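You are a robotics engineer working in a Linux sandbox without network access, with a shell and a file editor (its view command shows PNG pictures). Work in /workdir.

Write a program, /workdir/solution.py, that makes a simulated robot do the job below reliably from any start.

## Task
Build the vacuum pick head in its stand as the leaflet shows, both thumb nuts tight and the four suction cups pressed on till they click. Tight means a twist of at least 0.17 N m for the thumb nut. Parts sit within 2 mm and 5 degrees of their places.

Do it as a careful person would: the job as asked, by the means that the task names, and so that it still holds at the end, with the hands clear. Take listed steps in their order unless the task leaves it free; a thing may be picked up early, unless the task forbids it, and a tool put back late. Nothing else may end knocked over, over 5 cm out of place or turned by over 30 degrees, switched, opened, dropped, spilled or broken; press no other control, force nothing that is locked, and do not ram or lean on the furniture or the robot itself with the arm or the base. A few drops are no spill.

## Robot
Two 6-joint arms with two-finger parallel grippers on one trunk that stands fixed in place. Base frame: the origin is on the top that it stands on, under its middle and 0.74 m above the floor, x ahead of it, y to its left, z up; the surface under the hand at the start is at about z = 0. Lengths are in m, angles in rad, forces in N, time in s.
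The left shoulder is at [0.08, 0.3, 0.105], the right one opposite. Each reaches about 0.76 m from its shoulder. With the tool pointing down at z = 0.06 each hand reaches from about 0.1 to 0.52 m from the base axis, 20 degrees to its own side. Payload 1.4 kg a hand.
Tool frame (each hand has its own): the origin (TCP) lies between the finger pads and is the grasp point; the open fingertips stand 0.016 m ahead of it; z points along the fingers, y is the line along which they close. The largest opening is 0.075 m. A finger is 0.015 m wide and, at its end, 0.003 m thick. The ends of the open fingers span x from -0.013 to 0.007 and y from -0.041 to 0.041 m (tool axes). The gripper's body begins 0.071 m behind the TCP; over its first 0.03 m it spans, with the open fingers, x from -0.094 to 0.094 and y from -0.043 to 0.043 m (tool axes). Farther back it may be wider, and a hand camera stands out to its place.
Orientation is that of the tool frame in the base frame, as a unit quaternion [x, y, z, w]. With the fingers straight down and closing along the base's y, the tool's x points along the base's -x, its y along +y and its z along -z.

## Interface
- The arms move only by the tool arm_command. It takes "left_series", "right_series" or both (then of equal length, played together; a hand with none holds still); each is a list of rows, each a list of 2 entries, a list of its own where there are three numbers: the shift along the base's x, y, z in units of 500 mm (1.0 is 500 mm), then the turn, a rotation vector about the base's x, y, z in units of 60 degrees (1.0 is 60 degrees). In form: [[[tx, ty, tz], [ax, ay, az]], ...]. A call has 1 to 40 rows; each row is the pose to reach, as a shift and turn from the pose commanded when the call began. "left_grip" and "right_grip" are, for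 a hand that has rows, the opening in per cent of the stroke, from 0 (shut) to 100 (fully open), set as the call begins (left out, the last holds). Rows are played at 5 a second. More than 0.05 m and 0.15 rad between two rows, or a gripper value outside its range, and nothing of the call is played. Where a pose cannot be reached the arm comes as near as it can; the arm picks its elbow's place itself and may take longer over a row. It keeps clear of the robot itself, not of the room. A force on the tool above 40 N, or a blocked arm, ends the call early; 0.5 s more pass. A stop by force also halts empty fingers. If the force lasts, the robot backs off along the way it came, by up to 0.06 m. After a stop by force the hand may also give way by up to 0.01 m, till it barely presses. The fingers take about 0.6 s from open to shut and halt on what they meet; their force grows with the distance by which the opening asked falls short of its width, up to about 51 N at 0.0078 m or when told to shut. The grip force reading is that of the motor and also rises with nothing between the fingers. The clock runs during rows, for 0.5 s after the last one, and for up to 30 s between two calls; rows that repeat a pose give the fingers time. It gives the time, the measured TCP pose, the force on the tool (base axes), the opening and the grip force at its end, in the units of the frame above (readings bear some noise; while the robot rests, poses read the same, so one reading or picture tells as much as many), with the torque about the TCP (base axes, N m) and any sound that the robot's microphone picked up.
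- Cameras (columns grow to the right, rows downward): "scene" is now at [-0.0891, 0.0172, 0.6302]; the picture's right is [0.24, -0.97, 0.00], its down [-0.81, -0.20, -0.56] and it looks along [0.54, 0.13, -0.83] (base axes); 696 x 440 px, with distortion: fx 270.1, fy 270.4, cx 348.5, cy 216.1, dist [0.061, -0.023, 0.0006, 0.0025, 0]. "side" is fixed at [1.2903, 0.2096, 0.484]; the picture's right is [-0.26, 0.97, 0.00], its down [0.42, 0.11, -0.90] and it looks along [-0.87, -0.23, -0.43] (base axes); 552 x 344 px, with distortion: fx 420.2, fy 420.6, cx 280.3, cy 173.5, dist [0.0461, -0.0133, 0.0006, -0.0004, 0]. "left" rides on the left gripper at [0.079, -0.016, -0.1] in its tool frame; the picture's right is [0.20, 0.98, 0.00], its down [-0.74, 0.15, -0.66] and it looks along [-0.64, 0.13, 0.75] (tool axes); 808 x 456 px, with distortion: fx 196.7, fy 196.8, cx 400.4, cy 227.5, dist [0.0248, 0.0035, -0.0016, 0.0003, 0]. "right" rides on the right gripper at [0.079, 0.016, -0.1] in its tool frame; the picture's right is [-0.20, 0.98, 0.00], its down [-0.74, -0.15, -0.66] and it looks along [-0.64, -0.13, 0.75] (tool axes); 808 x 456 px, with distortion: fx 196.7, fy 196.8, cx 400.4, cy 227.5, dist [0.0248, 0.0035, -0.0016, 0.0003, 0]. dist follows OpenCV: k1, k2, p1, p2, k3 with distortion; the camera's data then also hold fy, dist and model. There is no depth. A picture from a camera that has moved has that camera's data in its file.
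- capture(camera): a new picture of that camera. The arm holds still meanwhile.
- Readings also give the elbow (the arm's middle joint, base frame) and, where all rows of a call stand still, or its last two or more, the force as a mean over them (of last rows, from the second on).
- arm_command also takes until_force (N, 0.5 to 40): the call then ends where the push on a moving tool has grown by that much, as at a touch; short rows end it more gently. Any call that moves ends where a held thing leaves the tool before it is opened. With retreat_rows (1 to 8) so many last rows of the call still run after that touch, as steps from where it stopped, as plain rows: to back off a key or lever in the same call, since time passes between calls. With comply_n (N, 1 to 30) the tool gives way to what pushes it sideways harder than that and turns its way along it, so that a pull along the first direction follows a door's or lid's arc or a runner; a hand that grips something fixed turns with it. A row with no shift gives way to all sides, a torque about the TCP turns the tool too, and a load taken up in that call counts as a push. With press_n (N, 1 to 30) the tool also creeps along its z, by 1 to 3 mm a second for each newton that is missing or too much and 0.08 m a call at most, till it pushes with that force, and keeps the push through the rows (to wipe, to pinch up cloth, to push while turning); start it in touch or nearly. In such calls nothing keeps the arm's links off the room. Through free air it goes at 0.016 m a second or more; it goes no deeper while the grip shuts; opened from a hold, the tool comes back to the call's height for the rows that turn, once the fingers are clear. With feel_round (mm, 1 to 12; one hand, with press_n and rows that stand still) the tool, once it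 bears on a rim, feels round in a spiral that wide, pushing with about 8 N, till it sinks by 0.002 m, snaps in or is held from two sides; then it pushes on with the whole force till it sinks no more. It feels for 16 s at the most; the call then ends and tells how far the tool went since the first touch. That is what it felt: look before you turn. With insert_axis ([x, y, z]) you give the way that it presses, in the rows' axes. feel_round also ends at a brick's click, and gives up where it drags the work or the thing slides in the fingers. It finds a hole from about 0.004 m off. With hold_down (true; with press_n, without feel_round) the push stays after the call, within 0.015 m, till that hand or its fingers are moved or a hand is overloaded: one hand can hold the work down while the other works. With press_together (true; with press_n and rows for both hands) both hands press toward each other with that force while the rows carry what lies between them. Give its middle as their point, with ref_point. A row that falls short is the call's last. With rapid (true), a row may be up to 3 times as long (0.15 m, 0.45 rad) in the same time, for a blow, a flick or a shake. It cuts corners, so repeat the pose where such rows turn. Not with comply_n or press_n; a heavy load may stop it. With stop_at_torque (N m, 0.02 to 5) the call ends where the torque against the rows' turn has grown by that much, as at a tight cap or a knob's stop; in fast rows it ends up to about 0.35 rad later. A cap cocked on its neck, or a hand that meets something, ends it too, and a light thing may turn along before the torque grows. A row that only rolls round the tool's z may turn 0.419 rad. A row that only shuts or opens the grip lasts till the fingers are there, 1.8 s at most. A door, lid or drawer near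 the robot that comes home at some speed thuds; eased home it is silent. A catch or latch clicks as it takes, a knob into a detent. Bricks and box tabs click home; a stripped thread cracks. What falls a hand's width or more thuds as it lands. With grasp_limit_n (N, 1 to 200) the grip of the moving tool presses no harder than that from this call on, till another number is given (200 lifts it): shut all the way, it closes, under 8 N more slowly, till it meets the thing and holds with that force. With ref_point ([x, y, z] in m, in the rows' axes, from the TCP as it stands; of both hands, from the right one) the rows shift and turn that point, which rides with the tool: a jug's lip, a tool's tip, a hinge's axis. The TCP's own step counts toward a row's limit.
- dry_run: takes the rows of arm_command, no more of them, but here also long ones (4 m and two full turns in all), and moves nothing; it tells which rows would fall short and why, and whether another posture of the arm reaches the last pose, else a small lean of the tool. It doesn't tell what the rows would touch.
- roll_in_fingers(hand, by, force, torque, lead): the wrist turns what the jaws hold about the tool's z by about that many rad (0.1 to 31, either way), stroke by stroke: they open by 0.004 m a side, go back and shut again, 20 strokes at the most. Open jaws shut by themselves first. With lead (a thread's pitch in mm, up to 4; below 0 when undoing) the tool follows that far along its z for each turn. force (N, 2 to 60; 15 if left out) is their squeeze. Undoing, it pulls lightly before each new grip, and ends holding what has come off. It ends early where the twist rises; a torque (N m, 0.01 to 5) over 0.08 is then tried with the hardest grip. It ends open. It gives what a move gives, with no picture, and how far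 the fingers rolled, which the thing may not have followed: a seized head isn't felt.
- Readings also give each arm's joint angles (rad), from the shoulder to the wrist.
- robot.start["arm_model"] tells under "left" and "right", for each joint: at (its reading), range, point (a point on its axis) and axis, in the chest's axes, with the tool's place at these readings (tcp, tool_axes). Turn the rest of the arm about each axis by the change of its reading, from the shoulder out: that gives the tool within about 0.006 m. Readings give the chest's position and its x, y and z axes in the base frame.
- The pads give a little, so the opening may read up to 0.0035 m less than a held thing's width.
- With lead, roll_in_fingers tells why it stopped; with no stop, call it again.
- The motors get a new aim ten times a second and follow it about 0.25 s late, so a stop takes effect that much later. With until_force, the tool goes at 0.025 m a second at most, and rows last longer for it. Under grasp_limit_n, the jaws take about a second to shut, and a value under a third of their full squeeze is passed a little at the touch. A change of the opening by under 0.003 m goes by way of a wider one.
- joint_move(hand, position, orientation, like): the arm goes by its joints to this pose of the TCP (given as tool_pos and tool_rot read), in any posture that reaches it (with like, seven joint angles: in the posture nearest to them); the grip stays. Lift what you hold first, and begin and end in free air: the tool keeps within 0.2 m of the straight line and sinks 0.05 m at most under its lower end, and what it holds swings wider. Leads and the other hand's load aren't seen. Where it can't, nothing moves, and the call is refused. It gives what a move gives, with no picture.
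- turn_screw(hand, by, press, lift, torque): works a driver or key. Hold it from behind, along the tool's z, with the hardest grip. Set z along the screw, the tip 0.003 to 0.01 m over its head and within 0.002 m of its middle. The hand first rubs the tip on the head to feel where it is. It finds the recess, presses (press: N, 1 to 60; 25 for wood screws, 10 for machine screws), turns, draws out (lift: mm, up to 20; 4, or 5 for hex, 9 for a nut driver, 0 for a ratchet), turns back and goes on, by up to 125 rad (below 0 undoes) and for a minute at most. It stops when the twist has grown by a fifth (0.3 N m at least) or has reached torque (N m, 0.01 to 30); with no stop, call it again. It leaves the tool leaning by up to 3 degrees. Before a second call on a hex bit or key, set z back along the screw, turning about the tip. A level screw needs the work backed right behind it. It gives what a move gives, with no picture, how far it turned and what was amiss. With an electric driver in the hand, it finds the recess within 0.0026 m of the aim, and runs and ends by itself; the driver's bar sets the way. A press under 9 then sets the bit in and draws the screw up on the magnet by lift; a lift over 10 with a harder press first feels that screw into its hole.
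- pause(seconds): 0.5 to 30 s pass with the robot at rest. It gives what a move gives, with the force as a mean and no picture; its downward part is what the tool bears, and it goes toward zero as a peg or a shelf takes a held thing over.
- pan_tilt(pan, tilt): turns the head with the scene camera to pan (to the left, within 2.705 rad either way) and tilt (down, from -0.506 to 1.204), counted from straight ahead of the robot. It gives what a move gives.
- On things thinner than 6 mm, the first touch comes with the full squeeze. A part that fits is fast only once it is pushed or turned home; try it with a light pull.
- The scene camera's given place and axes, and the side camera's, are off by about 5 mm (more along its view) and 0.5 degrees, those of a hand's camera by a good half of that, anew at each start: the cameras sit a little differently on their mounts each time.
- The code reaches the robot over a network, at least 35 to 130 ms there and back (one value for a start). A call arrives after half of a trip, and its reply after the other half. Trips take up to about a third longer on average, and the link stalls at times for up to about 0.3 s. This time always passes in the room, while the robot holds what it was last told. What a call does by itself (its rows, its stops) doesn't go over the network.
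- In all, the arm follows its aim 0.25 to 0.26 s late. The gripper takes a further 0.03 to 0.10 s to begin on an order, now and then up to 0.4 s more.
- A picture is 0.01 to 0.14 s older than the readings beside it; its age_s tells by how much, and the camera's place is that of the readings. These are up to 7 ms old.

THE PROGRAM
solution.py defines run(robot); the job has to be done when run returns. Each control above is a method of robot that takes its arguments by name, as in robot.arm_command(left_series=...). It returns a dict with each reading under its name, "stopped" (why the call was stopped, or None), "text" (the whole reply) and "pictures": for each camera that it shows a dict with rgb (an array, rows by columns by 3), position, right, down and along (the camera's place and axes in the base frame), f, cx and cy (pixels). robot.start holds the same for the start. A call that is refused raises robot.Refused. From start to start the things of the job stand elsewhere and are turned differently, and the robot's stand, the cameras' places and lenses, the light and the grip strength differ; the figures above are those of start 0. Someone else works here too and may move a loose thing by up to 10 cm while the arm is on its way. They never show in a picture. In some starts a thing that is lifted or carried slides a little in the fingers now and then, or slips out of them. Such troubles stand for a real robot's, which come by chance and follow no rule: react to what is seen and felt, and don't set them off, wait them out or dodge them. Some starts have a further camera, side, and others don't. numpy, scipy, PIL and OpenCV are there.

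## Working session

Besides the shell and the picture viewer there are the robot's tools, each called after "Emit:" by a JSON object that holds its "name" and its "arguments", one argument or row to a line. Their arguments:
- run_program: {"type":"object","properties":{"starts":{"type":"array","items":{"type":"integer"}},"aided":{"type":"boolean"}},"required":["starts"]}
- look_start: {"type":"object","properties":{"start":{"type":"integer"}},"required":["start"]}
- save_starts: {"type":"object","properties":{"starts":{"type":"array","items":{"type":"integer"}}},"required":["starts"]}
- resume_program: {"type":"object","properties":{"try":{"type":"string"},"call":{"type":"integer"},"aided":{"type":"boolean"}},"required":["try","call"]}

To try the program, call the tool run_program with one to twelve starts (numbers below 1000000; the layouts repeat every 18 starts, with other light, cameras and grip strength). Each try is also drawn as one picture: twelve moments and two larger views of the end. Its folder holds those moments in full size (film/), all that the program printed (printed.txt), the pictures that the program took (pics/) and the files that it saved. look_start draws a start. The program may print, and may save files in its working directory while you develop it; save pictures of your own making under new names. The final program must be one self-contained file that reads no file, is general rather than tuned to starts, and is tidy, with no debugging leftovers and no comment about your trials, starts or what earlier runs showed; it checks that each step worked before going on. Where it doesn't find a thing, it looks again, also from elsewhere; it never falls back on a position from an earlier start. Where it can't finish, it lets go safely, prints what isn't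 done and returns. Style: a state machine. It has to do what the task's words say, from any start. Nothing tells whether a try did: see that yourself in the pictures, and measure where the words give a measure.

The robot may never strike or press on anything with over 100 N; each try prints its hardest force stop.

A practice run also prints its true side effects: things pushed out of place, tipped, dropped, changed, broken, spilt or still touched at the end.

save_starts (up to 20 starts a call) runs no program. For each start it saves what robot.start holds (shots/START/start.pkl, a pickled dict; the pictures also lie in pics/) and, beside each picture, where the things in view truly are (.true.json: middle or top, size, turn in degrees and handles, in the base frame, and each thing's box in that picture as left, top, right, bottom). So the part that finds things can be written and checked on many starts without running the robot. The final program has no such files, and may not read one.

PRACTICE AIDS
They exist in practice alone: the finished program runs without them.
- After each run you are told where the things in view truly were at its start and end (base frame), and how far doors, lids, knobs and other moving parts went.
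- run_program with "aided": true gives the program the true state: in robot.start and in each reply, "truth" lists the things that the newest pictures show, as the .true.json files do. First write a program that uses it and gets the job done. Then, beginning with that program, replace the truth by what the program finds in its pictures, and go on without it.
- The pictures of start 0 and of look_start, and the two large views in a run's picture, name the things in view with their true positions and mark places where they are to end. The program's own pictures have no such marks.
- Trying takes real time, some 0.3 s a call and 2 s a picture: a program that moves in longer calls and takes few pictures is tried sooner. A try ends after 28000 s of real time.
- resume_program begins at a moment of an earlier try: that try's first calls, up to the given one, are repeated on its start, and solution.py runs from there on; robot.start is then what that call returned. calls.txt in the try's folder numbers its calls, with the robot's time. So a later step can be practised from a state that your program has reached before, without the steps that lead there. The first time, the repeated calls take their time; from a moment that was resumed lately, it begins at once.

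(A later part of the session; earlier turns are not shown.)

```bash
cd /workdir/dev; cat p_geom.py p_shape.py p_view.py p_fit.py
```

```text
from contextlib import suppress
from functools import lru_cache
from itertools import product

import cv2
import numpy as np
from scipy.spatial import ConvexHull
from scipy.spatial.transform import Rotation

MM = 0.001
DEG = np.pi / 180
UP = np.array([0.0, 0.0, 1.0])


# ---------------------------------------------------------------- poses

def rot_x(a):
    c, s = np.cos(a), np.sin(a)
    return np.array([[1, 0, 0], [0, c, -s], [0, s, c]])


def rot_y(a):
    c, s = np.cos(a), np.sin(a)
    return np.array([[c, 0, s], [0, 1, 0], [-s, 0, c]])


def rot_z(a):
    c, s = np.cos(a), np.sin(a)
    return np.array([[c, -s, 0], [s, c, 0], [0, 0, 1]])


def rot_of(vector):
    return cv2.Rodrigues(np.array(vector, float))[0]


def vector_of(R):
    return Rotation.from_matrix(R).as_rotvec()


def pose(R=None, p=(0, 0, 0)):
    T = np.eye(4)
    if R is not None:
        T[:3, :3] = R
    T[:3, 3] = p
    return T


def flat_pose(x, y, yaw, z=0.0):
    return pose(rot_z(yaw), (x, y, z))


def small_pose(twist):
    """Pose of a shift (first three numbers) and a rotation vector (last three)."""
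    return pose(rot_of(twist[3:]), twist[:3])


def inverse(T):
    return pose(T[:3, :3].T, -T[:3, :3].T @ T[:3, 3])


def apply(T, points):
    return np.asarray(points, float) @ T[:3, :3].T + T[:3, 3]


def shifted(T, shift):
    return pose(T[:3, :3], T[:3, 3] + shift)


def turned_about(T, point, angle):
    """The pose T, turned about the upright through a point."""
    return pose(rot_z(angle) @ T[:3, :3], point + rot_z(angle) @ (T[:3, 3] - point))


def difference(A, B):
    """Shift and rotation vector, in the outer frame, that take pose B to pose A."""
    return np.r_[A[:3, 3] - B[:3, 3], vector_of(A[:3, :3] @ B[:3, :3].T)]


def yaw_of(T):
    return np.arctan2(T[1, 0], T[0, 0])


def tilt_of(T):
    return np.arccos(np.clip(T[2, 2], -1, 1))


def wrap(angle, period=2 * np.pi):
    return (angle + period / 2) % period - period / 2


def norm(v):
    return float(np.linalg.norm(v))


# ---------------------------------------------------------------- shapes

class Shape:
    """A rigid thing made of boxes and turned bodies; its sizes are given in millimetres."""

    def __init__(self, spacing=3.0):
        self.spacing = spacing * MM
        self.boxes, self.cylinders, self.cones, self.hulls = [], [], [], []
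        self.samples = []           # point, tangent, the normals of the two faces that meet there, and whether it is rounded
        self.table = None

    def line(self, a, b, normal=UP, other=UP):
        a, b = np.array(a, float) * MM, np.array(b, float) * MM
        n = max(1, int(norm(b - a) / self.spacing - 0.27))
        for t in (np.arange(n) + 1) / (n + 1):
            self.samples.append(np.r_[a + t * (b - a), (b - a) / norm(b - a), normal, other, 0])
        return self

    def box(self, lo, hi, edges="top side foot"):
        lo, hi = np.array(lo, float), np.array(hi, float)
        self.boxes.append((lo * MM, hi * MM))
        axes = np.eye(3)
        for k in range(3):
            i, j = (k + 1) % 3, (k + 2) % 3
            for si in (-1, 1):
                for sj in (-1, 1):
                    a = lo.copy()
                    a[i], a[j] = (hi if si > 0 else lo)[i], (hi if sj > 0 else lo)[j]
                    b = a.copy()
                    b[k] = hi[k]
                    if ("side" if k == 2 else "top" if a[2] == hi[2] else "foot") in edges:
                        self.line(a, b, si * axes[i], sj * axes[j])
        return self

    def hull(self, points):
        """A convex body that only serves to hide other things."""
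        self.hulls.append(np.unique(ConvexHull(np.array(points) * MM).equations.round(6), axis=0))
        return self

    def ring(self, x, y, z, r, faces=((0, 1), (0, 1)), rounded=False):
        """A level circle; faces holds the (outward, upward) normals of the surfaces that meet in it.

        A rounded one shows only where it is the thing's silhouette."""
        n = max(12, int(2 * np.pi * r * MM / self.spacing * 1.5 + 0.27))
        for a in 2 * np.pi * (np.arange(n) + 0.5) / n:
            out = np.array([np.cos(a), np.sin(a), 0])
            self.samples.append(np.r_[(np.array([x, y, z]) + r * out) * MM, np.cross(UP, out),
                                      faces[0][0] * out + faces[0][1] * UP, faces[1][0] * out + faces[1][1] * UP, rounded])
        return self

    def turned(self, x, y, z0, z1, r0, r1=None, rims="top foot"):
        r1 = r0 if r1 is None else r1
        self.cylinders.append(np.array([x, y, z0, z1, min(r0, r1)]) * MM)
        n = max(1, int((z1 - z0) * MM / self.spacing * 1.5 - 0.27))
        for t in (np.arange(n) + 1) / (n + 1):
            self.cones.append([x * MM, y * MM, (z0 + t * (z1 - z0)) * MM, (r0 + t * (r1 - r0)) * MM,
                               (r1 - r0) / (z1 - z0)])
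        wall = (z1 - z0, r0 - r1)
        if "top" in rims:
            self.ring(x, y, z1, r1, (wall, (0, 1)))
        if "foot" in rims:
            self.ring(x, y, z0, r0, (wall, (0, -1)))
        return self

    def outline(self, eye):
        """Edge points, their tangents and whether they face an eye at this place (own frame)."""
        if self.table is None:
            self.table = np.array(self.samples).reshape(-1, 13), np.array(self.cones).reshape(-1, 5)
        samples, cones = self.table
        sight = eye - samples[:, :3]
        points, tangents = [samples[:, :3]], [samples[:, 3:6]]
        first, second = (sight * samples[:, 6:9]).sum(1) > 0, (sight * samples[:, 9:12]).sum(1) > 0
        facing = [np.where(samples[:, 12] > 0, first ^ second, first | second)]
        x, y, z, r, slope = cones.T
        cosine = (r + (eye[2] - z) * slope) / np.maximum(np.hypot(eye[0] - x, eye[1] - y), 1e-6)
        for side in (-1, 1):
            a = np.arctan2(eye[1] - y, eye[0] - x) + side * np.arccos(np.clip(cosine, -1, 1))
            points.append(np.c_[x + r * np.cos(a), y + r * np.sin(a), z])
            tangents.append(np.c_[slope * np.cos(a), slope * np.sin(a), np.ones(len(a))])
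            facing.append(np.abs(cosine) < 0.95)
        return np.vstack(points), np.vstack(tangents), np.concatenate(facing)

    def hides(self, eye, points, grow):
        """Which points this shape, grown by so much, hides from the eye (own frame)."""
        d = points - eye
        d = np.where(np.abs(d) < 1e-9, 1e-9, d)
        hidden = np.zeros(len(points), bool)
        for lo, hi in self.boxes:
            a, b = (lo - grow - eye) / d, (hi + grow - eye) / d
            hidden |= np.maximum(np.minimum(a, b).max(1), 0) < np.minimum(np.maximum(a, b).min(1), 1)
        for planes in self.hulls:
            rate = d @ planes[:, :3].T
            at = (grow - planes[:, :3] @ eye - planes[:, 3]) / np.where(np.abs(rate) < 1e-9, 1e-9, rate)
            hidden |= np.where(rate < 0, at, 0).max(1) < np.where(rate < 0, 1, np.minimum(at, 1)).min(1)
        flat = (d[:, :2] ** 2).sum(1)
        for x, y, z0, z1, r in self.cylinders:
            o = eye[:2] - (x, y)
            middle = -(d[:, :2] @ o) / flat
            half = np.sqrt(np.maximum(middle ** 2 - (o @ o - (r + grow) ** 2) / flat, 0))
            a, b = (z0 - grow - eye[2]) / d[:, 2], (z1 + grow - eye[2]) / d[:, 2]
            enter = np.maximum(np.maximum(middle - half, np.minimum(a, b)), 0)
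            hidden |= enter < np.minimum(np.minimum(middle + half, np.maximum(a, b)), 1)
        return hidden

    def gaps(self, balls):
        """How far each ball (own frame) stays from this shape."""
        gaps = np.full(len(balls), np.inf)
        for lo, hi in self.boxes:
            out = np.maximum(lo - balls[:, :3], balls[:, :3] - hi)
            gaps = np.minimum(gaps, np.linalg.norm(np.maximum(out, 0), axis=1) + np.minimum(out.max(1), 0))
        for x, y, z0, z1, r in self.cylinders:
            radial, axial = np.hypot(balls[:, 0] - x, balls[:, 1] - y) - r, np.maximum(z0 - balls[:, 2], balls[:, 2] - z1)
            gaps = np.minimum(gaps, np.hypot(np.maximum(radial, 0), np.maximum(axial, 0)) + np.minimum(np.maximum(radial, axial), 0))
        return gaps - balls[:, 3]

# ---------------------------------------------------------------- pictures

DIRECTIONS = np.array([d / norm(d) for d in np.mgrid[-1:2, -1:2, -1:2].reshape(3, -1).T if d.any()])


class View:
    """One picture with its camera."""

    def __init__(self, picture):
        self.rgb = np.ascontiguousarray(np.asarray(picture["rgb"])[:, :, :3]).astype(np.float32)
        self.height, self.width = self.rgb.shape[:2]
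        self.focal = np.array([picture["f"], picture.get("fy", picture["f"])], float)
        self.centre = np.array([picture["cx"], picture["cy"]], float)
        self.dist = np.array(picture.get("dist", np.zeros(5)), float)
        axes = np.column_stack([picture["right"], picture["down"], picture["along"]])
        u, _, vt = np.linalg.svd(axes)
        self.told = pose(u @ vt, picture["position"])
        self.blind = np.zeros((self.height, self.width), np.uint8)
        soft = cv2.GaussianBlur(self.rgb, (0, 0), 0.6)
        grey = soft.mean(2, keepdims=True)
        self.colours = np.ascontiguousarray((grey + 1.5 * (soft - grey)) / np.sqrt(3), np.float32)
        self.maps = {}

    def project(self, points):
        """Pixels of points in the camera's frame."""
        depth = np.maximum(points[..., 2], 1e-3)
        x, y = np.clip(points[..., 0] / depth, -3, 3), np.clip(points[..., 1] / depth, -3, 3)
        k1, k2, p1, p2, k3 = self.dist
        r2 = x * x + y * y
        rim = np.minimum(r2, 1.2 * ((self.width / 2) ** 2 + (self.height / 2) ** 2) / self.focal[0] ** 2)
        radial = 1 + rim * (k1 + rim * (k2 + rim * k3))
        u = x * radial + 2 * p1 * x * y + p2 * (r2 + 2 * x * x)
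        v = y * radial + p1 * (r2 + 2 * y * y) + 2 * p2 * x * y
        return np.stack([u, v], -1) * self.focal + self.centre

    def rays(self, pixels):
        """Lines of sight in the camera's frame, one metre deep."""
        K = np.array([[self.focal[0], 0, self.centre[0]], [0, self.focal[1], self.centre[1]], [0, 0, 1]])
        flat = cv2.undistortPoints(np.array(pixels, float).reshape(-1, 1, 2), K, self.dist).reshape(-1, 2)
        return np.c_[flat, np.ones(len(flat))]

    def shows(self, points, border=4):
        uv = self.project(points)
        inside = (points[:, 2] > 0.02) & (uv > border).all(1) & (uv < (self.width - border, self.height - border)).all(1)
        at = np.where(inside[:, None], uv, 0).round().astype(int)
        return inside & (self.blind[at[:, 1], at[:, 0]] == 0)

    def hide(self, points, margin):
        """Makes the view blind over the hull of these points (camera frame)."""
        hull = cv2.convexHull(self.project(points).round().astype(np.int32))
        cv2.fillConvexPoly(self.blind, hull, 1)
        if margin:
            cv2.polylines(self.blind, [hull], True, 1, 2 * margin)

    def hide_balls(self, balls):
        """Makes the view blind over these balls (camera frame)."""
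        for ball in balls[balls[:, 2] > balls[:, 3] + 0.02]:
            self.hide(ball[:3] + ball[3] * DIRECTIONS, 0)

    def sample(self, image, pixels):
        pixels = np.asarray(pixels, np.float32)
        return cv2.remap(image, pixels[..., 0], pixels[..., 1], cv2.INTER_LINEAR, borderMode=cv2.BORDER_REPLICATE)

    def edges_across(self, pixels, normals, reach):
        """Offsets and strengths of the four clearest edges along each normal."""
        steps = np.arange(-np.ceil(reach) - 1.5, np.ceil(reach) + 1.6, 0.5)
        line = pixels[:, None] + steps[None, :, None] * normals[:, None]
        along = normals[:, None, ::-1] * (1, -1)
        profile = sum(self.sample(self.colours, line + t * along) for t in (-1, 0, 1)) / 3
        slope = np.linalg.norm(profile[:, 2:] - profile[:, :-2], axis=2)
        slope[:, 1:-1] = (slope[:, :-2] + 2 * slope[:, 1:-1] + slope[:, 2:]) / 4
        left, middle, right = slope[:, :-2], slope[:, 1:-1], slope[:, 2:]
        strength = np.where((middle > left) & (middle >= right), middle, 0)
        offset = steps[2:-2] + 0.25 * (left - right) / np.minimum(left - 2 * middle + right, -1e-6)
        best = np.argsort(-strength, axis=1)[:, :4]
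        return np.take_along_axis(offset, best, 1), np.take_along_axis(strength, best, 1)

    def edge_maps(self, blur):
        """For each of eight directions, how clear an edge with that normal lies near each pixel; at half size."""
        if not self.maps:
            gx, gy = (cv2.Sobel(self.colours, cv2.CV_32F, *order, scale=1 / 8) for order in ((1, 0), (0, 1)))
            xx, xy, yy = (np.einsum("ijk,ijk->ij", a, b) for a, b in ((gx, gx), (gx, gy), (gy, gy)))
            size, length = np.sqrt(xx + yy), np.hypot(xx - yy, 2 * xy) + 1e-6
            clear = size * size / (size * size + 30) * size / (cv2.dilate(size, np.ones((5, 5))) + 1e-3)
            cosine, sine, self.maps[0] = (xx - yy) / length, 2 * xy / length, []
            for angle in np.arange(8, dtype=np.float32) * np.float32(np.pi / 4):
                match = np.maximum(cosine * np.cos(angle) + sine * np.sin(angle), 0)
                self.maps[0].append(cv2.resize(clear * match * match * match, None, fx=0.5, fy=0.5, interpolation=cv2.INTER_AREA))
        if blur not in self.maps:
            self.maps[blur] = np.stack([cv2.GaussianBlur(layer, (0, 0), blur / 2 - 0.1) for layer in self.maps[0]])
        return self.maps[blur]
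# ---------------------------------------------------------------- fitting shapes to pictures

class Outline:
    """The visible edge points of some shapes in a view, and how they move with the unknowns.

    poses_of(x) gives the pose of every shape in the camera's frame. Only the shapes
    listed in `used` give points; all of them can hide points."""

    def __init__(self, view, shapes, poses_of, x, used, groups):
        self.view, self.poses_of = view, poses_of
        poses = poses_of(x)
        back = [inverse(T) for T in poses]
        own, ahead, owner = [np.zeros((0, 3))], [np.zeros((0, 3))], [np.zeros(0, int)]
        for k in used:
            points, tangents, facing = shapes[k].outline(back[k][:3, 3])
            keep = facing & view.shows(apply(poses[k], points))
            own.append(points[keep])
            ahead.append(points[keep] + tangents[keep] * shapes[k].spacing)
            owner.append(np.full(keep.sum(), k))
        self.own, self.owner = np.vstack(own), np.concatenate(owner)
        seen = self.in_camera(poses)
        step = view.project(self.in_camera(poses, np.vstack(ahead))) - view.project(seen)
        length = np.linalg.norm(step, axis=1)
        keep = length > 0.15
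        group = np.asarray(groups)[self.owner]
        for k, shape in enumerate(shapes):
            grow = np.where(group == groups[k], -0.5 * MM, 1.2 * MM)
            for amount in np.unique(grow):
                some = keep & (grow == amount)
                keep[some] = ~shape.hides(back[k][:3, 3], apply(back[k], seen[some]), amount)
        self.own, self.owner = self.own[keep], self.owner[keep]
        self.normals = step[keep][:, ::-1] * (1, -1) / length[keep, None]
        self.share = np.minimum(length[keep] / 3, 1)

    def in_camera(self, poses, points=None):
        T = np.asarray(poses)[self.owner]
        return np.einsum("nij,nj->ni", T[:, :3, :3], self.own if points is None else points) + T[:, :3, 3]

    def pixels(self, x):
        return self.view.project(self.in_camera(self.poses_of(x)))

    def slopes(self, x, basis):
        """Pixel shift of each point per unit of each column of the basis."""
        at = self.pixels(x)
        return np.stack([(self.pixels(x + 1e-4 * b) - at) * 1e4 for b in basis.T], -1)


def search_outline(outline, x, basis, rng):
    """Coarse search for the mix of the basis' columns that lays the outline on the picture's edges."""
    view = outline.view
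    some = rng.choice(len(outline.own), 260, p=outline.share / outline.share.sum())
    at, slopes = outline.pixels(x)[some], outline.slopes(x, basis)[some]
    layer = (np.arctan2(outline.normals[some, 1], outline.normals[some, 0]) * 8 / np.pi).round().astype(np.int32) % 8
    _, spread, modes = np.linalg.svd(slopes.reshape(-1, slopes.shape[2]) / np.sqrt(len(some)), full_matrices=False)
    modes, spread = modes[spread > 0.3], spread[spread > 0.3]
    if not len(modes):
        return np.zeros(basis.shape[1])
    at, slopes = (at / 2 + 0.25).astype(np.float32), (slopes @ modes.T / 2).astype(np.float32)
    best = np.zeros((1, len(modes)))
    stages = [(5.0, np.inf, 5000), (3.0, 4.0, 2500), (3.0, 2.0, 2000), (1.5, 1.5, 2000), (1.5, 0.7, 1500)]
    if spread[0] < 5:
        stages = [(3.0, np.inf, 1500)] + stages[3:]
    for blur, pixels, count in stages:
        jitter = rng.standard_normal((count, len(modes))) * np.minimum(1.2, pixels / spread)
        tries = np.vstack([best, best[rng.integers(len(best), size=count)] + jitter])
        maps = view.edge_maps(blur)
        u, v = (np.clip(at[:, k] + tries.astype(np.float32) @ slopes[:, k].T, 0, maps.shape[2 - k] - 1).astype(np.int32) for k in (0, 1))
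        score = maps.take((layer * maps.shape[1] + v) * maps.shape[2] + u).mean(1)
        score = score / max(score.max(), 1e-6) - 0.006 * (tries ** 2).sum(1)
        best = tries[np.argsort(-score)[:40 if blur > 2 else 15]]
    return best[0] @ modes


class Fit:
    """Fits unknowns x, with a prior mean and covariance, so that shapes lie on a view's edges.

    `active` lists the unknowns that the poses depend on; the others follow by their correlation."""

    def __init__(self, view, shapes, poses_of, mean, cov, used=None, groups=None, active=None, seed=0):
        used = range(len(shapes)) if used is None else used
        groups = [0] * len(shapes) if groups is None else groups
        active = np.arange(len(mean)) if active is None else active
        size, axes = np.linalg.eigh(cov[np.ix_(active, active)])
        full = cov[:, active] @ axes[:, size > 1e-10] / np.sqrt(size[size > 1e-10])
        self.x, self.cov, self.surprise = np.array(mean, float), cov, 0.0
        self.owner, self.share, self.found = np.zeros(0, int), np.zeros(0), np.zeros(0, bool)
        outline = Outline(view, shapes, poses_of, self.x, used, groups)
        if len(outline.own) < 6:
            return
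        slopes = outline.slopes(self.x, full)
        _, spread, modes = np.linalg.svd(slopes.reshape(-1, full.shape[1]), full_matrices=False)
        basis = full @ modes[spread > 0.05].T
        if not basis.shape[1]:
            basis = full @ modes[:1].T
        mix = search_outline(outline, self.x, basis, np.random.default_rng(seed))
        information = np.eye(len(mix))
        for reach in (4.0, 2.5, 1.5):
            self.x = mean + basis @ mix
            outline = Outline(view, shapes, poses_of, self.x, used, groups)
            if len(outline.own) < 6:
                return
            self.pixels = outline.pixels(self.x)
            offsets, strengths = view.edges_across(self.pixels, outline.normals, reach + 0.5)
            clear = strengths ** 2 / (strengths ** 2 + 30) * np.sqrt(strengths / (strengths.max(1, keepdims=True) + 1e-6))
            slopes = np.einsum("nk,nkj->nj", outline.normals, outline.slopes(self.x, basis))
            start, rows = mix.copy(), np.arange(len(offsets))
            for width in reach * np.array([1, 0.85, 0.7, 0.6, 0.6]):
                gaps = offsets - (slopes @ (mix - start))[:, None]
                weights = clear * np.maximum(1 - (gaps / (1.5 * width)) ** 2, 0) ** 2
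                pick = weights.argmax(1)
                self.gaps, self.weights = gaps[rows, pick], weights[rows, pick] * outline.share / 0.7 ** 2
                information = np.eye(len(mix)) + (slopes.T * self.weights) @ slopes
                mix = mix + np.linalg.solve(information, slopes.T @ (self.weights * self.gaps) - mix)
        self.x = mean + basis @ mix
        self.cov = cov - basis @ (np.eye(len(mix)) - np.linalg.inv(information)) @ basis.T
        self.surprise = norm(mix)
        self.outline, self.owner, self.share = outline, outline.owner, outline.share
        self.found = (np.abs(self.gaps) < 1.0) & (strengths[rows, pick] > 3.5)

    def support(self, shapes=None):
        """The share of these shapes' visible outline that lies on edges, and how many points that is."""
        some = np.ones(len(self.owner), bool) if shapes is None else np.isin(self.owner, shapes)
        found = self.share[some & self.found].sum()
        return found / max(self.share[some].sum(), 1e-6), found
```

```bash
cd /workdir/dev; cat p_things.py p_arm.py p_world.py
```

```text
# ---------------------------------------------------------------- the things of the job (millimetres)

HOLES = (-48, -16, 16, 48)          # stem places along the bar
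STUDS = (-88, 88)
STORED = (-75, -25, 25, 75)         # places along the stem block and the peg board
POCKET_FLOOR, BAR_HEIGHT, STUD_HEIGHT = 45, 22, 26
BAR_REST_HEIGHT, PLATE_REST_HEIGHT, BLOCK_HEIGHT, BOARD_HEIGHT = 34, 14, 20, 10
PLATE_HEIGHT, NUT_HEIGHT, CUP_HEIGHT = 8, 16, 22
THREAD_START, THREAD_LEAD = 7.5, 1.25       # a nut's height over the plate when it is put on; its way in one turn
SPIGOT, FLANGE, STEM_BODY, STEM_TOP = 14, 3, 35, 45


def stand_shape():
    shape = Shape().box((-135, -44.7, 0), (135, 44.7, 7.5), "top foot")
    for k in (-1, 1):
        inner, outer = k * 70.6, k * 111.5
        lo, hi = sorted((inner, outer))
        shape.box((lo, -26.2, 7.5), (hi, 26.2, POCKET_FLOOR), "side foot")
        shape.box((min(k * 105, outer), -26.2, POCKET_FLOOR), (max(k * 105, outer), 26.2, 54), "")
        shape.line((outer, -26.2, 54), (outer, 26.2, 54)).line((inner, -19, POCKET_FLOOR - 0.5), (inner, 19, POCKET_FLOOR - 0.5))
        for side in (-1, 1):
            shape.box((lo, min(side * 20, side * 26.2), POCKET_FLOOR), (hi, max(side * 20, side * 26.2), 54), "")
            shape.line((inner, side * 26.2, 54), (outer, side * 26.2, 54))
    return shape


def bar_shape():
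    shape = Shape().box((-103, -18, 0), (103, 18, 21.6)).turned(0, 0, -26, 0, 16.8, rims="foot")
    for x in HOLES:
        shape.ring(x, 0, 21.6, 6.6)
    for x in STUDS:
        shape.turned(x, 0, 21.6, 46.8, 3.8, rims="top")
    return shape


def plate_shape():
    shape = Shape().box((-103, -15, 0), (103, 15, 7.5))
    for x in HOLES + STUDS:
        shape.ring(x, 0, 7.5, 6.5 if x in HOLES else 4.5)
    return shape


def rest_shape(length, width, inner, height):
    shape = Shape().box((-length, -width, 0), (length, width, 3), "top foot")
    return shape.box((-length, -width, 3), (-inner, width, height), "top side") \
                .box((inner, -width, 3), (length, width, height), "top side")


def stem_shape():
    shape = Shape(2).turned(0, 0, 0, FLANGE, 9).turned(0, 0, FLANGE, STEM_BODY, 6, rims="top")
    return shape.turned(0, 0, STEM_BODY, 42, 3.6, rims="").ring(0, 0, STEM_TOP, 1.6).turned(0, 0, -SPIGOT, 0, 5, rims="foot")


def cup_shape():
    shape = Shape(2).turned(0, 0, 0, 8, 7.3, rims="foot").turned(0, 0, 10.7, 11.7, 9.9, rims="foot")
    return shape.turned(0, 0, 11.7, 21, 9.3, rims="").turned(0, 0, 21, CUP_HEIGHT, 9.7, rims="top")


def nut_shape():
    shape = Shape(2).turned(0, 0, 6.4, NUT_HEIGHT - 0.7, 11.8, rims="foot").turned(0, 0, 0, 6.4, 7.4, rims="foot")
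    return shape.ring(0, 0, NUT_HEIGHT - 0.4, 11.6, ((1, 0), (0, 1)), rounded=True).ring(0, 0, NUT_HEIGHT, 4)


def leaflet_shape():
    """A leaning sheet on an easel; its printed side looks along -y."""
    shape = Shape(8)
    corners = [(-210, -96, 2), (210, -96, 2), (210, 40, 265), (-210, 40, 265)]
    for a, b in zip(corners, corners[1:] + corners[:1]):
        shape.line(a, b, (0, -0.89, 0.46), (0, -0.89, 0.46))
    for k in range(8):
        shape.box((-212, -96 + 17 * k, 0), (212, 100, 33.5 * (k + 1)), "")
    return shape


def gripper_shape(width):
    """The gripper in the tool's frame, with the outline that its own camera sees of the fingers."""
    shape = Shape(2.5).hull([(x, y, z) for x in (-90, 9) for y in (-62, 62) for z in (-60, -100)])
    shape.hull([(x, y, z) for x in (-80, -8) for y in (-36, 36) for z in (-90, -200)])
    tip = [(7, 0, 16), (-3.1, 0, 16), (7, 2, 15.5), (-3.1, 1.5, 15.5), (-15.9, 0, 1.5), (-15.9, 3, 1.5)]
    knee = [(7.4, 0, -13.4), (7.4, 6.8, -13.4), (-29, 0, -13.4), (-29, 4, -13.4)]
    root = [(7.8, 0, -48.2), (7.8, 21.5, -48.2), (8, 0, -66), (8, 24, -66), (-78, 0, -66), (-78, 24, -66)]
    for side in (-1, 1):
        def spread(points):
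            return [(x, side * (y + width / MM / 2), z) for x, y, z in points]
        shape.hull(spread(tip + knee)).hull(spread(knee + root))
        for edge in ([(7, 2, 15), (7.4, 6.8, -13.4), (7.8, 21, -48.2)], [(-3.1, -0.2, 16), (-15.9, -0.3, 1.5), (-50, 1.9, -37)],
                     [(4.7, 0, 16), (5.9, 1.5, 16)]):
            for a, b in zip(spread(edge), spread(edge[1:])):
                shape.line(a, b, (1, 0, 0), (1, 0, 0))
    return shape


SHAPES = {
    "stand": stand_shape(), "bar": bar_shape(), "plate": plate_shape(), "stem": stem_shape(), "cup": cup_shape(),
    "nut": nut_shape(), "leaflet": leaflet_shape(),
    "bar rest": rest_shape(85, 30, 65, BAR_REST_HEIGHT), "plate rest": rest_shape(75, 25, 65, PLATE_REST_HEIGHT),
    "block": Shape().box((-100, -20, 0), (100, 20, BLOCK_HEIGHT - 0.4)),
    "board": Shape().box((-100, -20, 0), (100, 20, BOARD_HEIGHT - 0.4)),
}


def place(x, z):
    return pose(p=(x * MM, 0, z * MM))


# What lies on each thing at the start, and where.
LOADS = {
    "stand": [], "leaflet": [], "nut": [],
    "bar rest": [("bar", place(0, BAR_REST_HEIGHT))],
    "plate rest": [("plate", place(0, PLATE_REST_HEIGHT))],
    "block": [("stem", place(x, BLOCK_HEIGHT)) for x in STORED],
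    "board": [("cup", place(x, BOARD_HEIGHT)) for x in STORED],
}

SIZES = {"leaflet": 0.35, "stem": 0.045, "cup": 0.025, "nut": 0.02}             # metres from a thing's origin
ROUND = ("stem", "cup", "nut")
PIVOTS = {"bar": 2, "plate": 2, "stem": 2, "cup": 0.6, "nut": 0.4}              # degrees for a millimetre's slip in the fingers
WEIGHTS = {"bar": 4.4, "plate": 1.0, "stem": 0.3, "cup": 0.0, "nut": 0.3}      # newtons

# ---------------------------------------------------------------- the arms' geometry

SIDE = {"left": -1, "right": 1}
LOW = np.array([-2.583, -1.536, 0.035, -1.536, 0.035, -2.059])
HIGH = np.array([3.019, 2.059, 3.054, 1.536, 3.107, 2.059])
UPPER_ARM, FOREARM, WRIST = 0.264, np.array([0.245, 0, 0.06]), 0.074
TCP_FROM_WRIST = np.array([0.044, 0, 0.1663])
FLANGE_AXES = np.array([[0, 0, 1.0], [0, 1, 0], [-1, 0, 0]])
STROKE = 0.075


def base_of(side):
    return np.array([0.06, -0.3 * SIDE[side], 0.0])


def chain(side, q):
    """Shoulder, elbow, wrist joint, wrist centre and the tool's pose at these joint angles."""
    s = SIDE[side]
    R = rot_z(s * q[0])
    shoulder = base_of(side) + R @ (0.02, 0, 0.105)
    R = R @ rot_y(q[1])
    elbow = shoulder + R[:, 2] * UPPER_ARM
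    R = R @ rot_y(q[2] - np.pi / 2)
    wrist = elbow + R @ FOREARM
    R = R @ rot_y(q[3])
    centre = wrist + R[:, 0] * WRIST
    R = R @ rot_z(-s * (q[4] - np.pi / 2)) @ rot_x(s * q[5]) @ FLANGE_AXES
    return shoulder, elbow, wrist, centre, pose(R, centre + R @ TCP_FROM_WRIST)


def forward(side, q):
    return chain(side, q)[-1]


def joints_for(side, T, margin=0.0):
    """Joint angles that give this tool pose and keep so far from their limits, or None."""
    s = SIDE[side]
    centre = T[:3, 3] - T[:3, :3] @ TCP_FROM_WRIST - base_of(side) - (0, 0, 0.105)
    yaw = np.arctan2(centre[1], centre[0])
    M = rot_z(-yaw) @ T[:3, :3] @ FLANGE_AXES.T
    dip = np.arctan2(-M[2, 0], M[0, 0])
    out, up = np.hypot(centre[0], centre[1]) - 0.02 - WRIST * np.cos(dip), centre[2] + WRIST * np.sin(dip)
    fore = norm(FOREARM)
    cosine = (out ** 2 + up ** 2 - UPPER_ARM ** 2 - fore ** 2) / (2 * UPPER_ARM * fore)
    if abs(cosine) > 0.999:
        return None
    bend = np.arccos(cosine)
    q1 = np.arctan2(out, up) - np.arctan2(fore * np.sin(bend), UPPER_ARM + fore * np.cos(bend))
    q2 = bend + np.arctan2(FOREARM[2], FOREARM[0])
    q = np.array([s * yaw, q1, q2, wrap(dip - q1 - q2 + np.pi / 2), np.pi / 2 - s * np.arcsin(np.clip(M[1, 0], -1, 1)),
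                  s * np.arctan2(-M[1, 2], M[1, 1])])
    return q if (q > LOW + margin).all() and (q < HIGH - margin).all() and bend > 3 * margin else None


def jacobian(side, q):
    T = forward(side, q)
    return np.column_stack([difference(forward(side, q + 1e-5 * e), T) * 1e5 for e in np.eye(6)])


def own_torques(side, q):
    """Roughly what the joints bear of the arm's own weight."""
    *joints, centre, T = chain(side, q)
    out = rot_z(SIDE[side] * q[0])[:, 0]
    masses = [(joints[1], 1.1), (joints[2], 0.95), (centre, 0.4), (apply(T, (-0.04, 0, -0.1)), 0.75)]
    return np.r_[0, [-9.81 * sum(m * (p - joint) @ out for p, m in masses[k:]) for k, joint in enumerate(joints)], 0, 0]


def tool_axes(yaw, pitch):
    """Fingers that close level and lean from straight down by the pitch, in the direction of the yaw."""
    return rot_z(yaw) @ rot_y(-pitch) @ np.diag([-1.0, 1, -1])


def heading_of(tool):
    return np.arctan2(-tool[0, 1], tool[1, 1])


def camera_mount(side):
    s = SIDE[side]
    u, _, vt = np.linalg.svd([[-0.2029 * s, -0.7386, -0.6429], [0.9792, -0.153 * s, -0.1333 * s], [0, -0.6566, 0.7542]])
    return pose(u @ vt, (0.0788, 0.0163 * s, -0.1002))


# Balls (x, y, z, radius in millimetres) that fill a finger, with y from its pad, and the rest of the gripper.
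FINGER_BALLS = MM * np.array([
    (5.5, 1, 14.5, 1.5), (-2, 1, 14.5, 1.5), (4.5, 2, 6, 2.5), (-2, 2, 6, 2), (-9, 2, 6, 2), (4, 3, -4, 3), (-7, 3, -4, 3),
    (-18, 3, -4, 3), (3.5, 4, -15, 4.5), (-11, 4, -15, 4.5), (-26, 4, -15, 4.5), (1, 7, -28, 8), (-17, 7, -28, 8),
    (-35, 5, -27, 7), (-46, 6, -40, 8), (-3, 11, -46, 13), (-26, 10, -46, 13), (-62, 8, -54, 11), (-84, 8, -59, 12)])
BODY_BALLS = MM * np.array(
    [(x, y, -76, 19) for x in (-80, -56, -31, -6) for y in (-30, 0, 30)] + [(-46, 0, z, 36) for z in (-112, -140, -168)]
    + [(-84, 0, -98, 17), (5, 3, -112, 9), (25, 7, -110, 9), (45, 10, -108, 9), (63, 13, -106, 9), (84, 17, -106, 16)])
FINGERTIP_BALLS = 22        # so many of the gripper's balls are those of the fingers' ends


def gripper_balls(side, width):
    fingers = FINGER_BALLS + (0, width / 2, 0, 0)
    return np.vstack([np.hstack([fingers, fingers * (1, -1, 1, 1)]).reshape(-1, 4), BODY_BALLS * (1, SIDE[side], 1, 1)])


def balls_along(a, b, radius, count):
    return np.c_[np.linspace(a, b, count), np.full(count, radius)]


def moved_balls(T, balls):
    return np.c_[apply(T, balls[:, :3]), balls[:, 3]]


def arm_balls(side, q, width):
    """Balls that fill the foot and upper arm, the forearm, and the gripper."""
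    shoulder, elbow, wrist, centre, T = chain(side, q)
    foot = balls_along(base_of(side) + 0.02 * UP, base_of(side) + 0.09 * UP, 0.045, 3)
    upper = np.vstack([foot, balls_along(shoulder, elbow, 0.04, 7)])
    fore = np.vstack([balls_along(elbow, wrist, 0.045, 7), balls_along(wrist, centre, 0.038, 3)])
    return upper, fore, moved_balls(T, gripper_balls(side, width))


MAST_BALLS = np.vstack([balls_along((0, 0, 0), (0, 0, 0.02), 0.05, 2), balls_along((0, 0, 0.03), (-0.16, 0, 0.55), 0.028, 16)])


def gap_between(balls, others):
    distance = np.linalg.norm(balls[:, None, :3] - others[None, :, :3], axis=2)
    return (distance - balls[:, 3:] - others[:, 3]).min()


# ---------------------------------------------------------------- what is believed about the world

def spread_of(shift, turn, height=None, tilt=None):
    """Standard deviations of a pose's six errors, from millimetres and degrees."""
    height, tilt = shift if height is None else height, turn if tilt is None else tilt
    return np.array([shift * MM, shift * MM, height * MM, tilt * DEG, tilt * DEG, turn * DEG])


class Belief:
    """Mean and covariance of all the small errors: those of the arms, the cameras and the things' places."""

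    def __init__(self):
        self.x, self.cov = np.zeros(0), np.zeros((0, 0))

    def add(self, spread):
        slot = len(self.x) + np.arange(len(spread))
        self.x, self.cov = np.pad(self.x, (0, len(spread))), np.pad(self.cov, (0, len(spread)))
        self.loosen(slot, spread)
        return slot

    def loosen(self, slot, spread):
        self.cov[slot, slot] += np.square(spread)

    def tie(self, slot, source, slopes):
        """Adds to these errors what is still unknown of the source's errors, by the given slopes."""
        self.cov[slot, :] += slopes @ self.cov[source, :]
        self.cov[:, slot] += self.cov[:, source] @ slopes.T

    def fade(self, slot, keep, spread):
        """Keeps only this share of what is known of these errors, whose usual size is the spread."""
        self.x[slot] *= keep
        self.cov[slot, :] *= keep
        self.cov[:, slot] *= keep
        self.loosen(slot, np.sqrt(1 - keep ** 2) * np.asarray(spread))


class Thing:
    """A thing that stands on the table (no parent), lies on another thing or is held by a hand."""

    def __init__(self, belief, kind, parent, local, spread):
        self.belief, self.kind, self.slot = belief, kind, belief.add(np.zeros(6))
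        self.put(parent, local, spread)

    @property
    def shape(self):
        return SHAPES[self.kind]

    def put(self, parent, local, spread):
        self.parent, self.local = parent, local
        self.belief.fade(self.slot, 0, spread)

    def pose_on_parent(self, x=None):
        return self.local @ small_pose((self.belief.x if x is None else x)[self.slot])

    def pose(self, x=None):
        local = self.pose_on_parent(x)
        return local if self.parent is None else self.parent.pose(x) @ local

    def doubt(self, amount):
        """Allows for the thing having shifted by about so many millimetres, in the ways that are open to it."""
        if isinstance(self.parent, Hand):
            pads = inverse(self.pose_on_parent()) @ pose(p=(2 * MM, 0, 6 * MM))
            ways = np.block([[pads[:3, :3], np.cross(pads[:3, 3], pads[:3, :3].T).T], [np.zeros((3, 3)), pads[:3, :3]]])
            ways = ways * amount * np.r_[np.array([1, 0.2, 1]) * MM, np.array([0.4, PIVOTS[self.kind], 0.4]) * DEG]
            self.belief.cov[np.ix_(self.slot, self.slot)] += ways @ ways.T
        else:
            self.belief.loosen(self.slot, amount * spread_of(1, 0.5 * (self.kind not in ROUND), 0, 0))

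    def doubt_widely(self, amount):
        """The same for what it lies on, and for a long part also on its rest."""
        self.root().doubt(amount)
        if isinstance(self.parent, Thing) and self.parent.kind.endswith("rest"):
            self.doubt(amount / 2)

    def root(self):
        return self.parent.root() if isinstance(self.parent, Thing) else self

    def balls(self):
        """Balls that fill the thing, in its own frame."""
        balls = [(x, y, z, r) for x, y, z0, z1, r in self.shape.cylinders for z in np.linspace(min(z0 + r, z1), max(z1 - r, z0), 3)]
        for lo, hi in self.shape.boxes:
            r = min(hi - lo) / 2
            balls += [(x, y, lo[2] + r, r) for x in np.linspace(lo[0] + r, hi[0] - r, 12) for y in (lo[1] + r, hi[1] - r)]
        return np.array(balls)


class World:
    """The things and the hands, and what the pictures tell about their places."""

    def __init__(self, robot):
        self.robot, self.belief, self.things = robot, Belief(), []
        self.reply, self.heard = robot.start, ""
        self.head_slot = self.belief.add(spread_of(5, 0.5, 8))
        self.hands = {side: Hand(self, side) for side in SIDE}

    def all(self, kind):
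        return [thing for thing in self.things if thing.kind == kind]

    def one(self, kind):
        return next(iter(self.all(kind)), None)

    def add(self, kind, parent, local, spread):
        self.things.append(Thing(self.belief, kind, parent, local, spread))
        return self.things[-1]

    def loads(self, thing):
        return [load for load in self.things if load.parent is thing]

    def other(self, hand):
        return self.hands["left" if hand.side == "right" else "right"]

    def call(self, name, **arguments):
        self.reply = getattr(self.robot, name)(**arguments)
        self.heard += str(self.reply.get("heard") or "")
        for hand in self.hands.values():
            hand.read(self.reply)
        return self.reply

    def view(self, camera):
        return View(self.robot.capture(camera=camera)["pictures"][camera])

    def hide_robot(self, view, camera, but=None):
        for hand in self.hands.values():
            balls = arm_balls(hand.side, hand.q, hand.width)
            view.hide_balls(moved_balls(inverse(camera), balls[0] if hand is but else np.vstack(balls)))
        view.hide_balls(moved_balls(inverse(camera), MAST_BALLS))

    def hand_view(self, hand):
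        view = self.view(hand.side)
        hand.read_camera(view)
        self.hide_robot(view, hand.camera(), but=hand)
        return view

    def overview(self, hand=None):
        """A new picture of the table, by the head's camera or a hand's."""
        if hand is None:
            view = self.view("scene")
            self.hide_robot(view, view.told)
            return Overview(view, lambda x: view.told @ small_pose(x[self.head_slot]), self.head_slot, self.belief.x)
        view = self.hand_view(hand)
        view.hide_balls(moved_balls(inverse(hand.mount()), gripper_balls(hand.side, hand.width)))
        return Overview(view, lambda x: hand.pose(x) @ hand.mount(x), hand.slots, self.belief.x)

    def look(self, hand, *things, doubt=4):
        """Takes a picture with the hand's camera, corrects the belief by it and says whether it shows the first thing.

        Where the outline of one of the things is found only in part, it is sought farther off too."""
        view, belief, cov = self.hand_view(hand), self.belief, self.belief.cov
        sight = Sight(self, hand, view)
        for thing in things if doubt else ():
            if sight.support(thing) < 0.8:
                narrow, belief.cov = belief.cov, belief.cov.copy()
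                thing.doubt_widely(doubt)
                wider = Sight(self, hand, view)
                if wider.support(thing) > sight.support(thing) + 0.12 and wider.fit.support()[0] > sight.fit.support()[0] - 0.03:
                    sight = wider
                else:
                    belief.cov = narrow
        self.sight, belief.cov = sight, cov
        shown = sight.support(things[0]) > (0.5 if things[0].kind == "stem" else 0.58)
        if shown and sight.fit.support()[0] > 0.45:
            belief.x, belief.cov = sight.fit.x, sight.fit.cov
        return shown

    def solids(self, but=()):
        """The things that stand still, for working out clearances."""
        return [(thing.shape, inverse(thing.pose()), SIZES.get(thing.kind, 0.15))
                for thing in self.things if thing not in but and not isinstance(thing.parent, Hand)]


class Sight:
    """One picture of a hand's camera, fitted to the things near it."""

    def __init__(self, world, hand, view):
        self.view, belief = view, world.belief
        eye = hand.camera()[:3, 3]
        things = self.things = [t for t in world.things if norm(t.pose()[:3, 3] - eye) < 0.5 and t.parent is not world.other(hand)]
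        shapes = [thing.shape for thing in self.things] + [gripper_shape(hand.width)]
        used = [k for k, thing in enumerate(self.things) if thing.kind != "leaflet"]
        groups = [world.things.index(thing.root()) for thing in self.things] + [-1]
        slots = [hand.slots]
        for thing in self.things:
            while isinstance(thing, Thing):
                slots.append(thing.slot)
                thing = thing.parent

        def poses_of(x):
            tool = inverse(hand.mount(x))
            known = {hand: tool, None: tool @ inverse(hand.pose(x))}

            def seen(thing):
                if thing not in known:
                    known[thing] = seen(thing.parent) @ thing.pose_on_parent(x)
                return known[thing]
            return [seen(thing) for thing in things] + [tool]

        self.fit = Fit(view, shapes, poses_of, belief.x, belief.cov, used, groups, np.unique(np.concatenate(slots)))

    def support(self, thing):
        """The share of this thing's outline that was found."""
        return self.fit.support([k for k, other in enumerate(self.things) if other is thing])[0]
```

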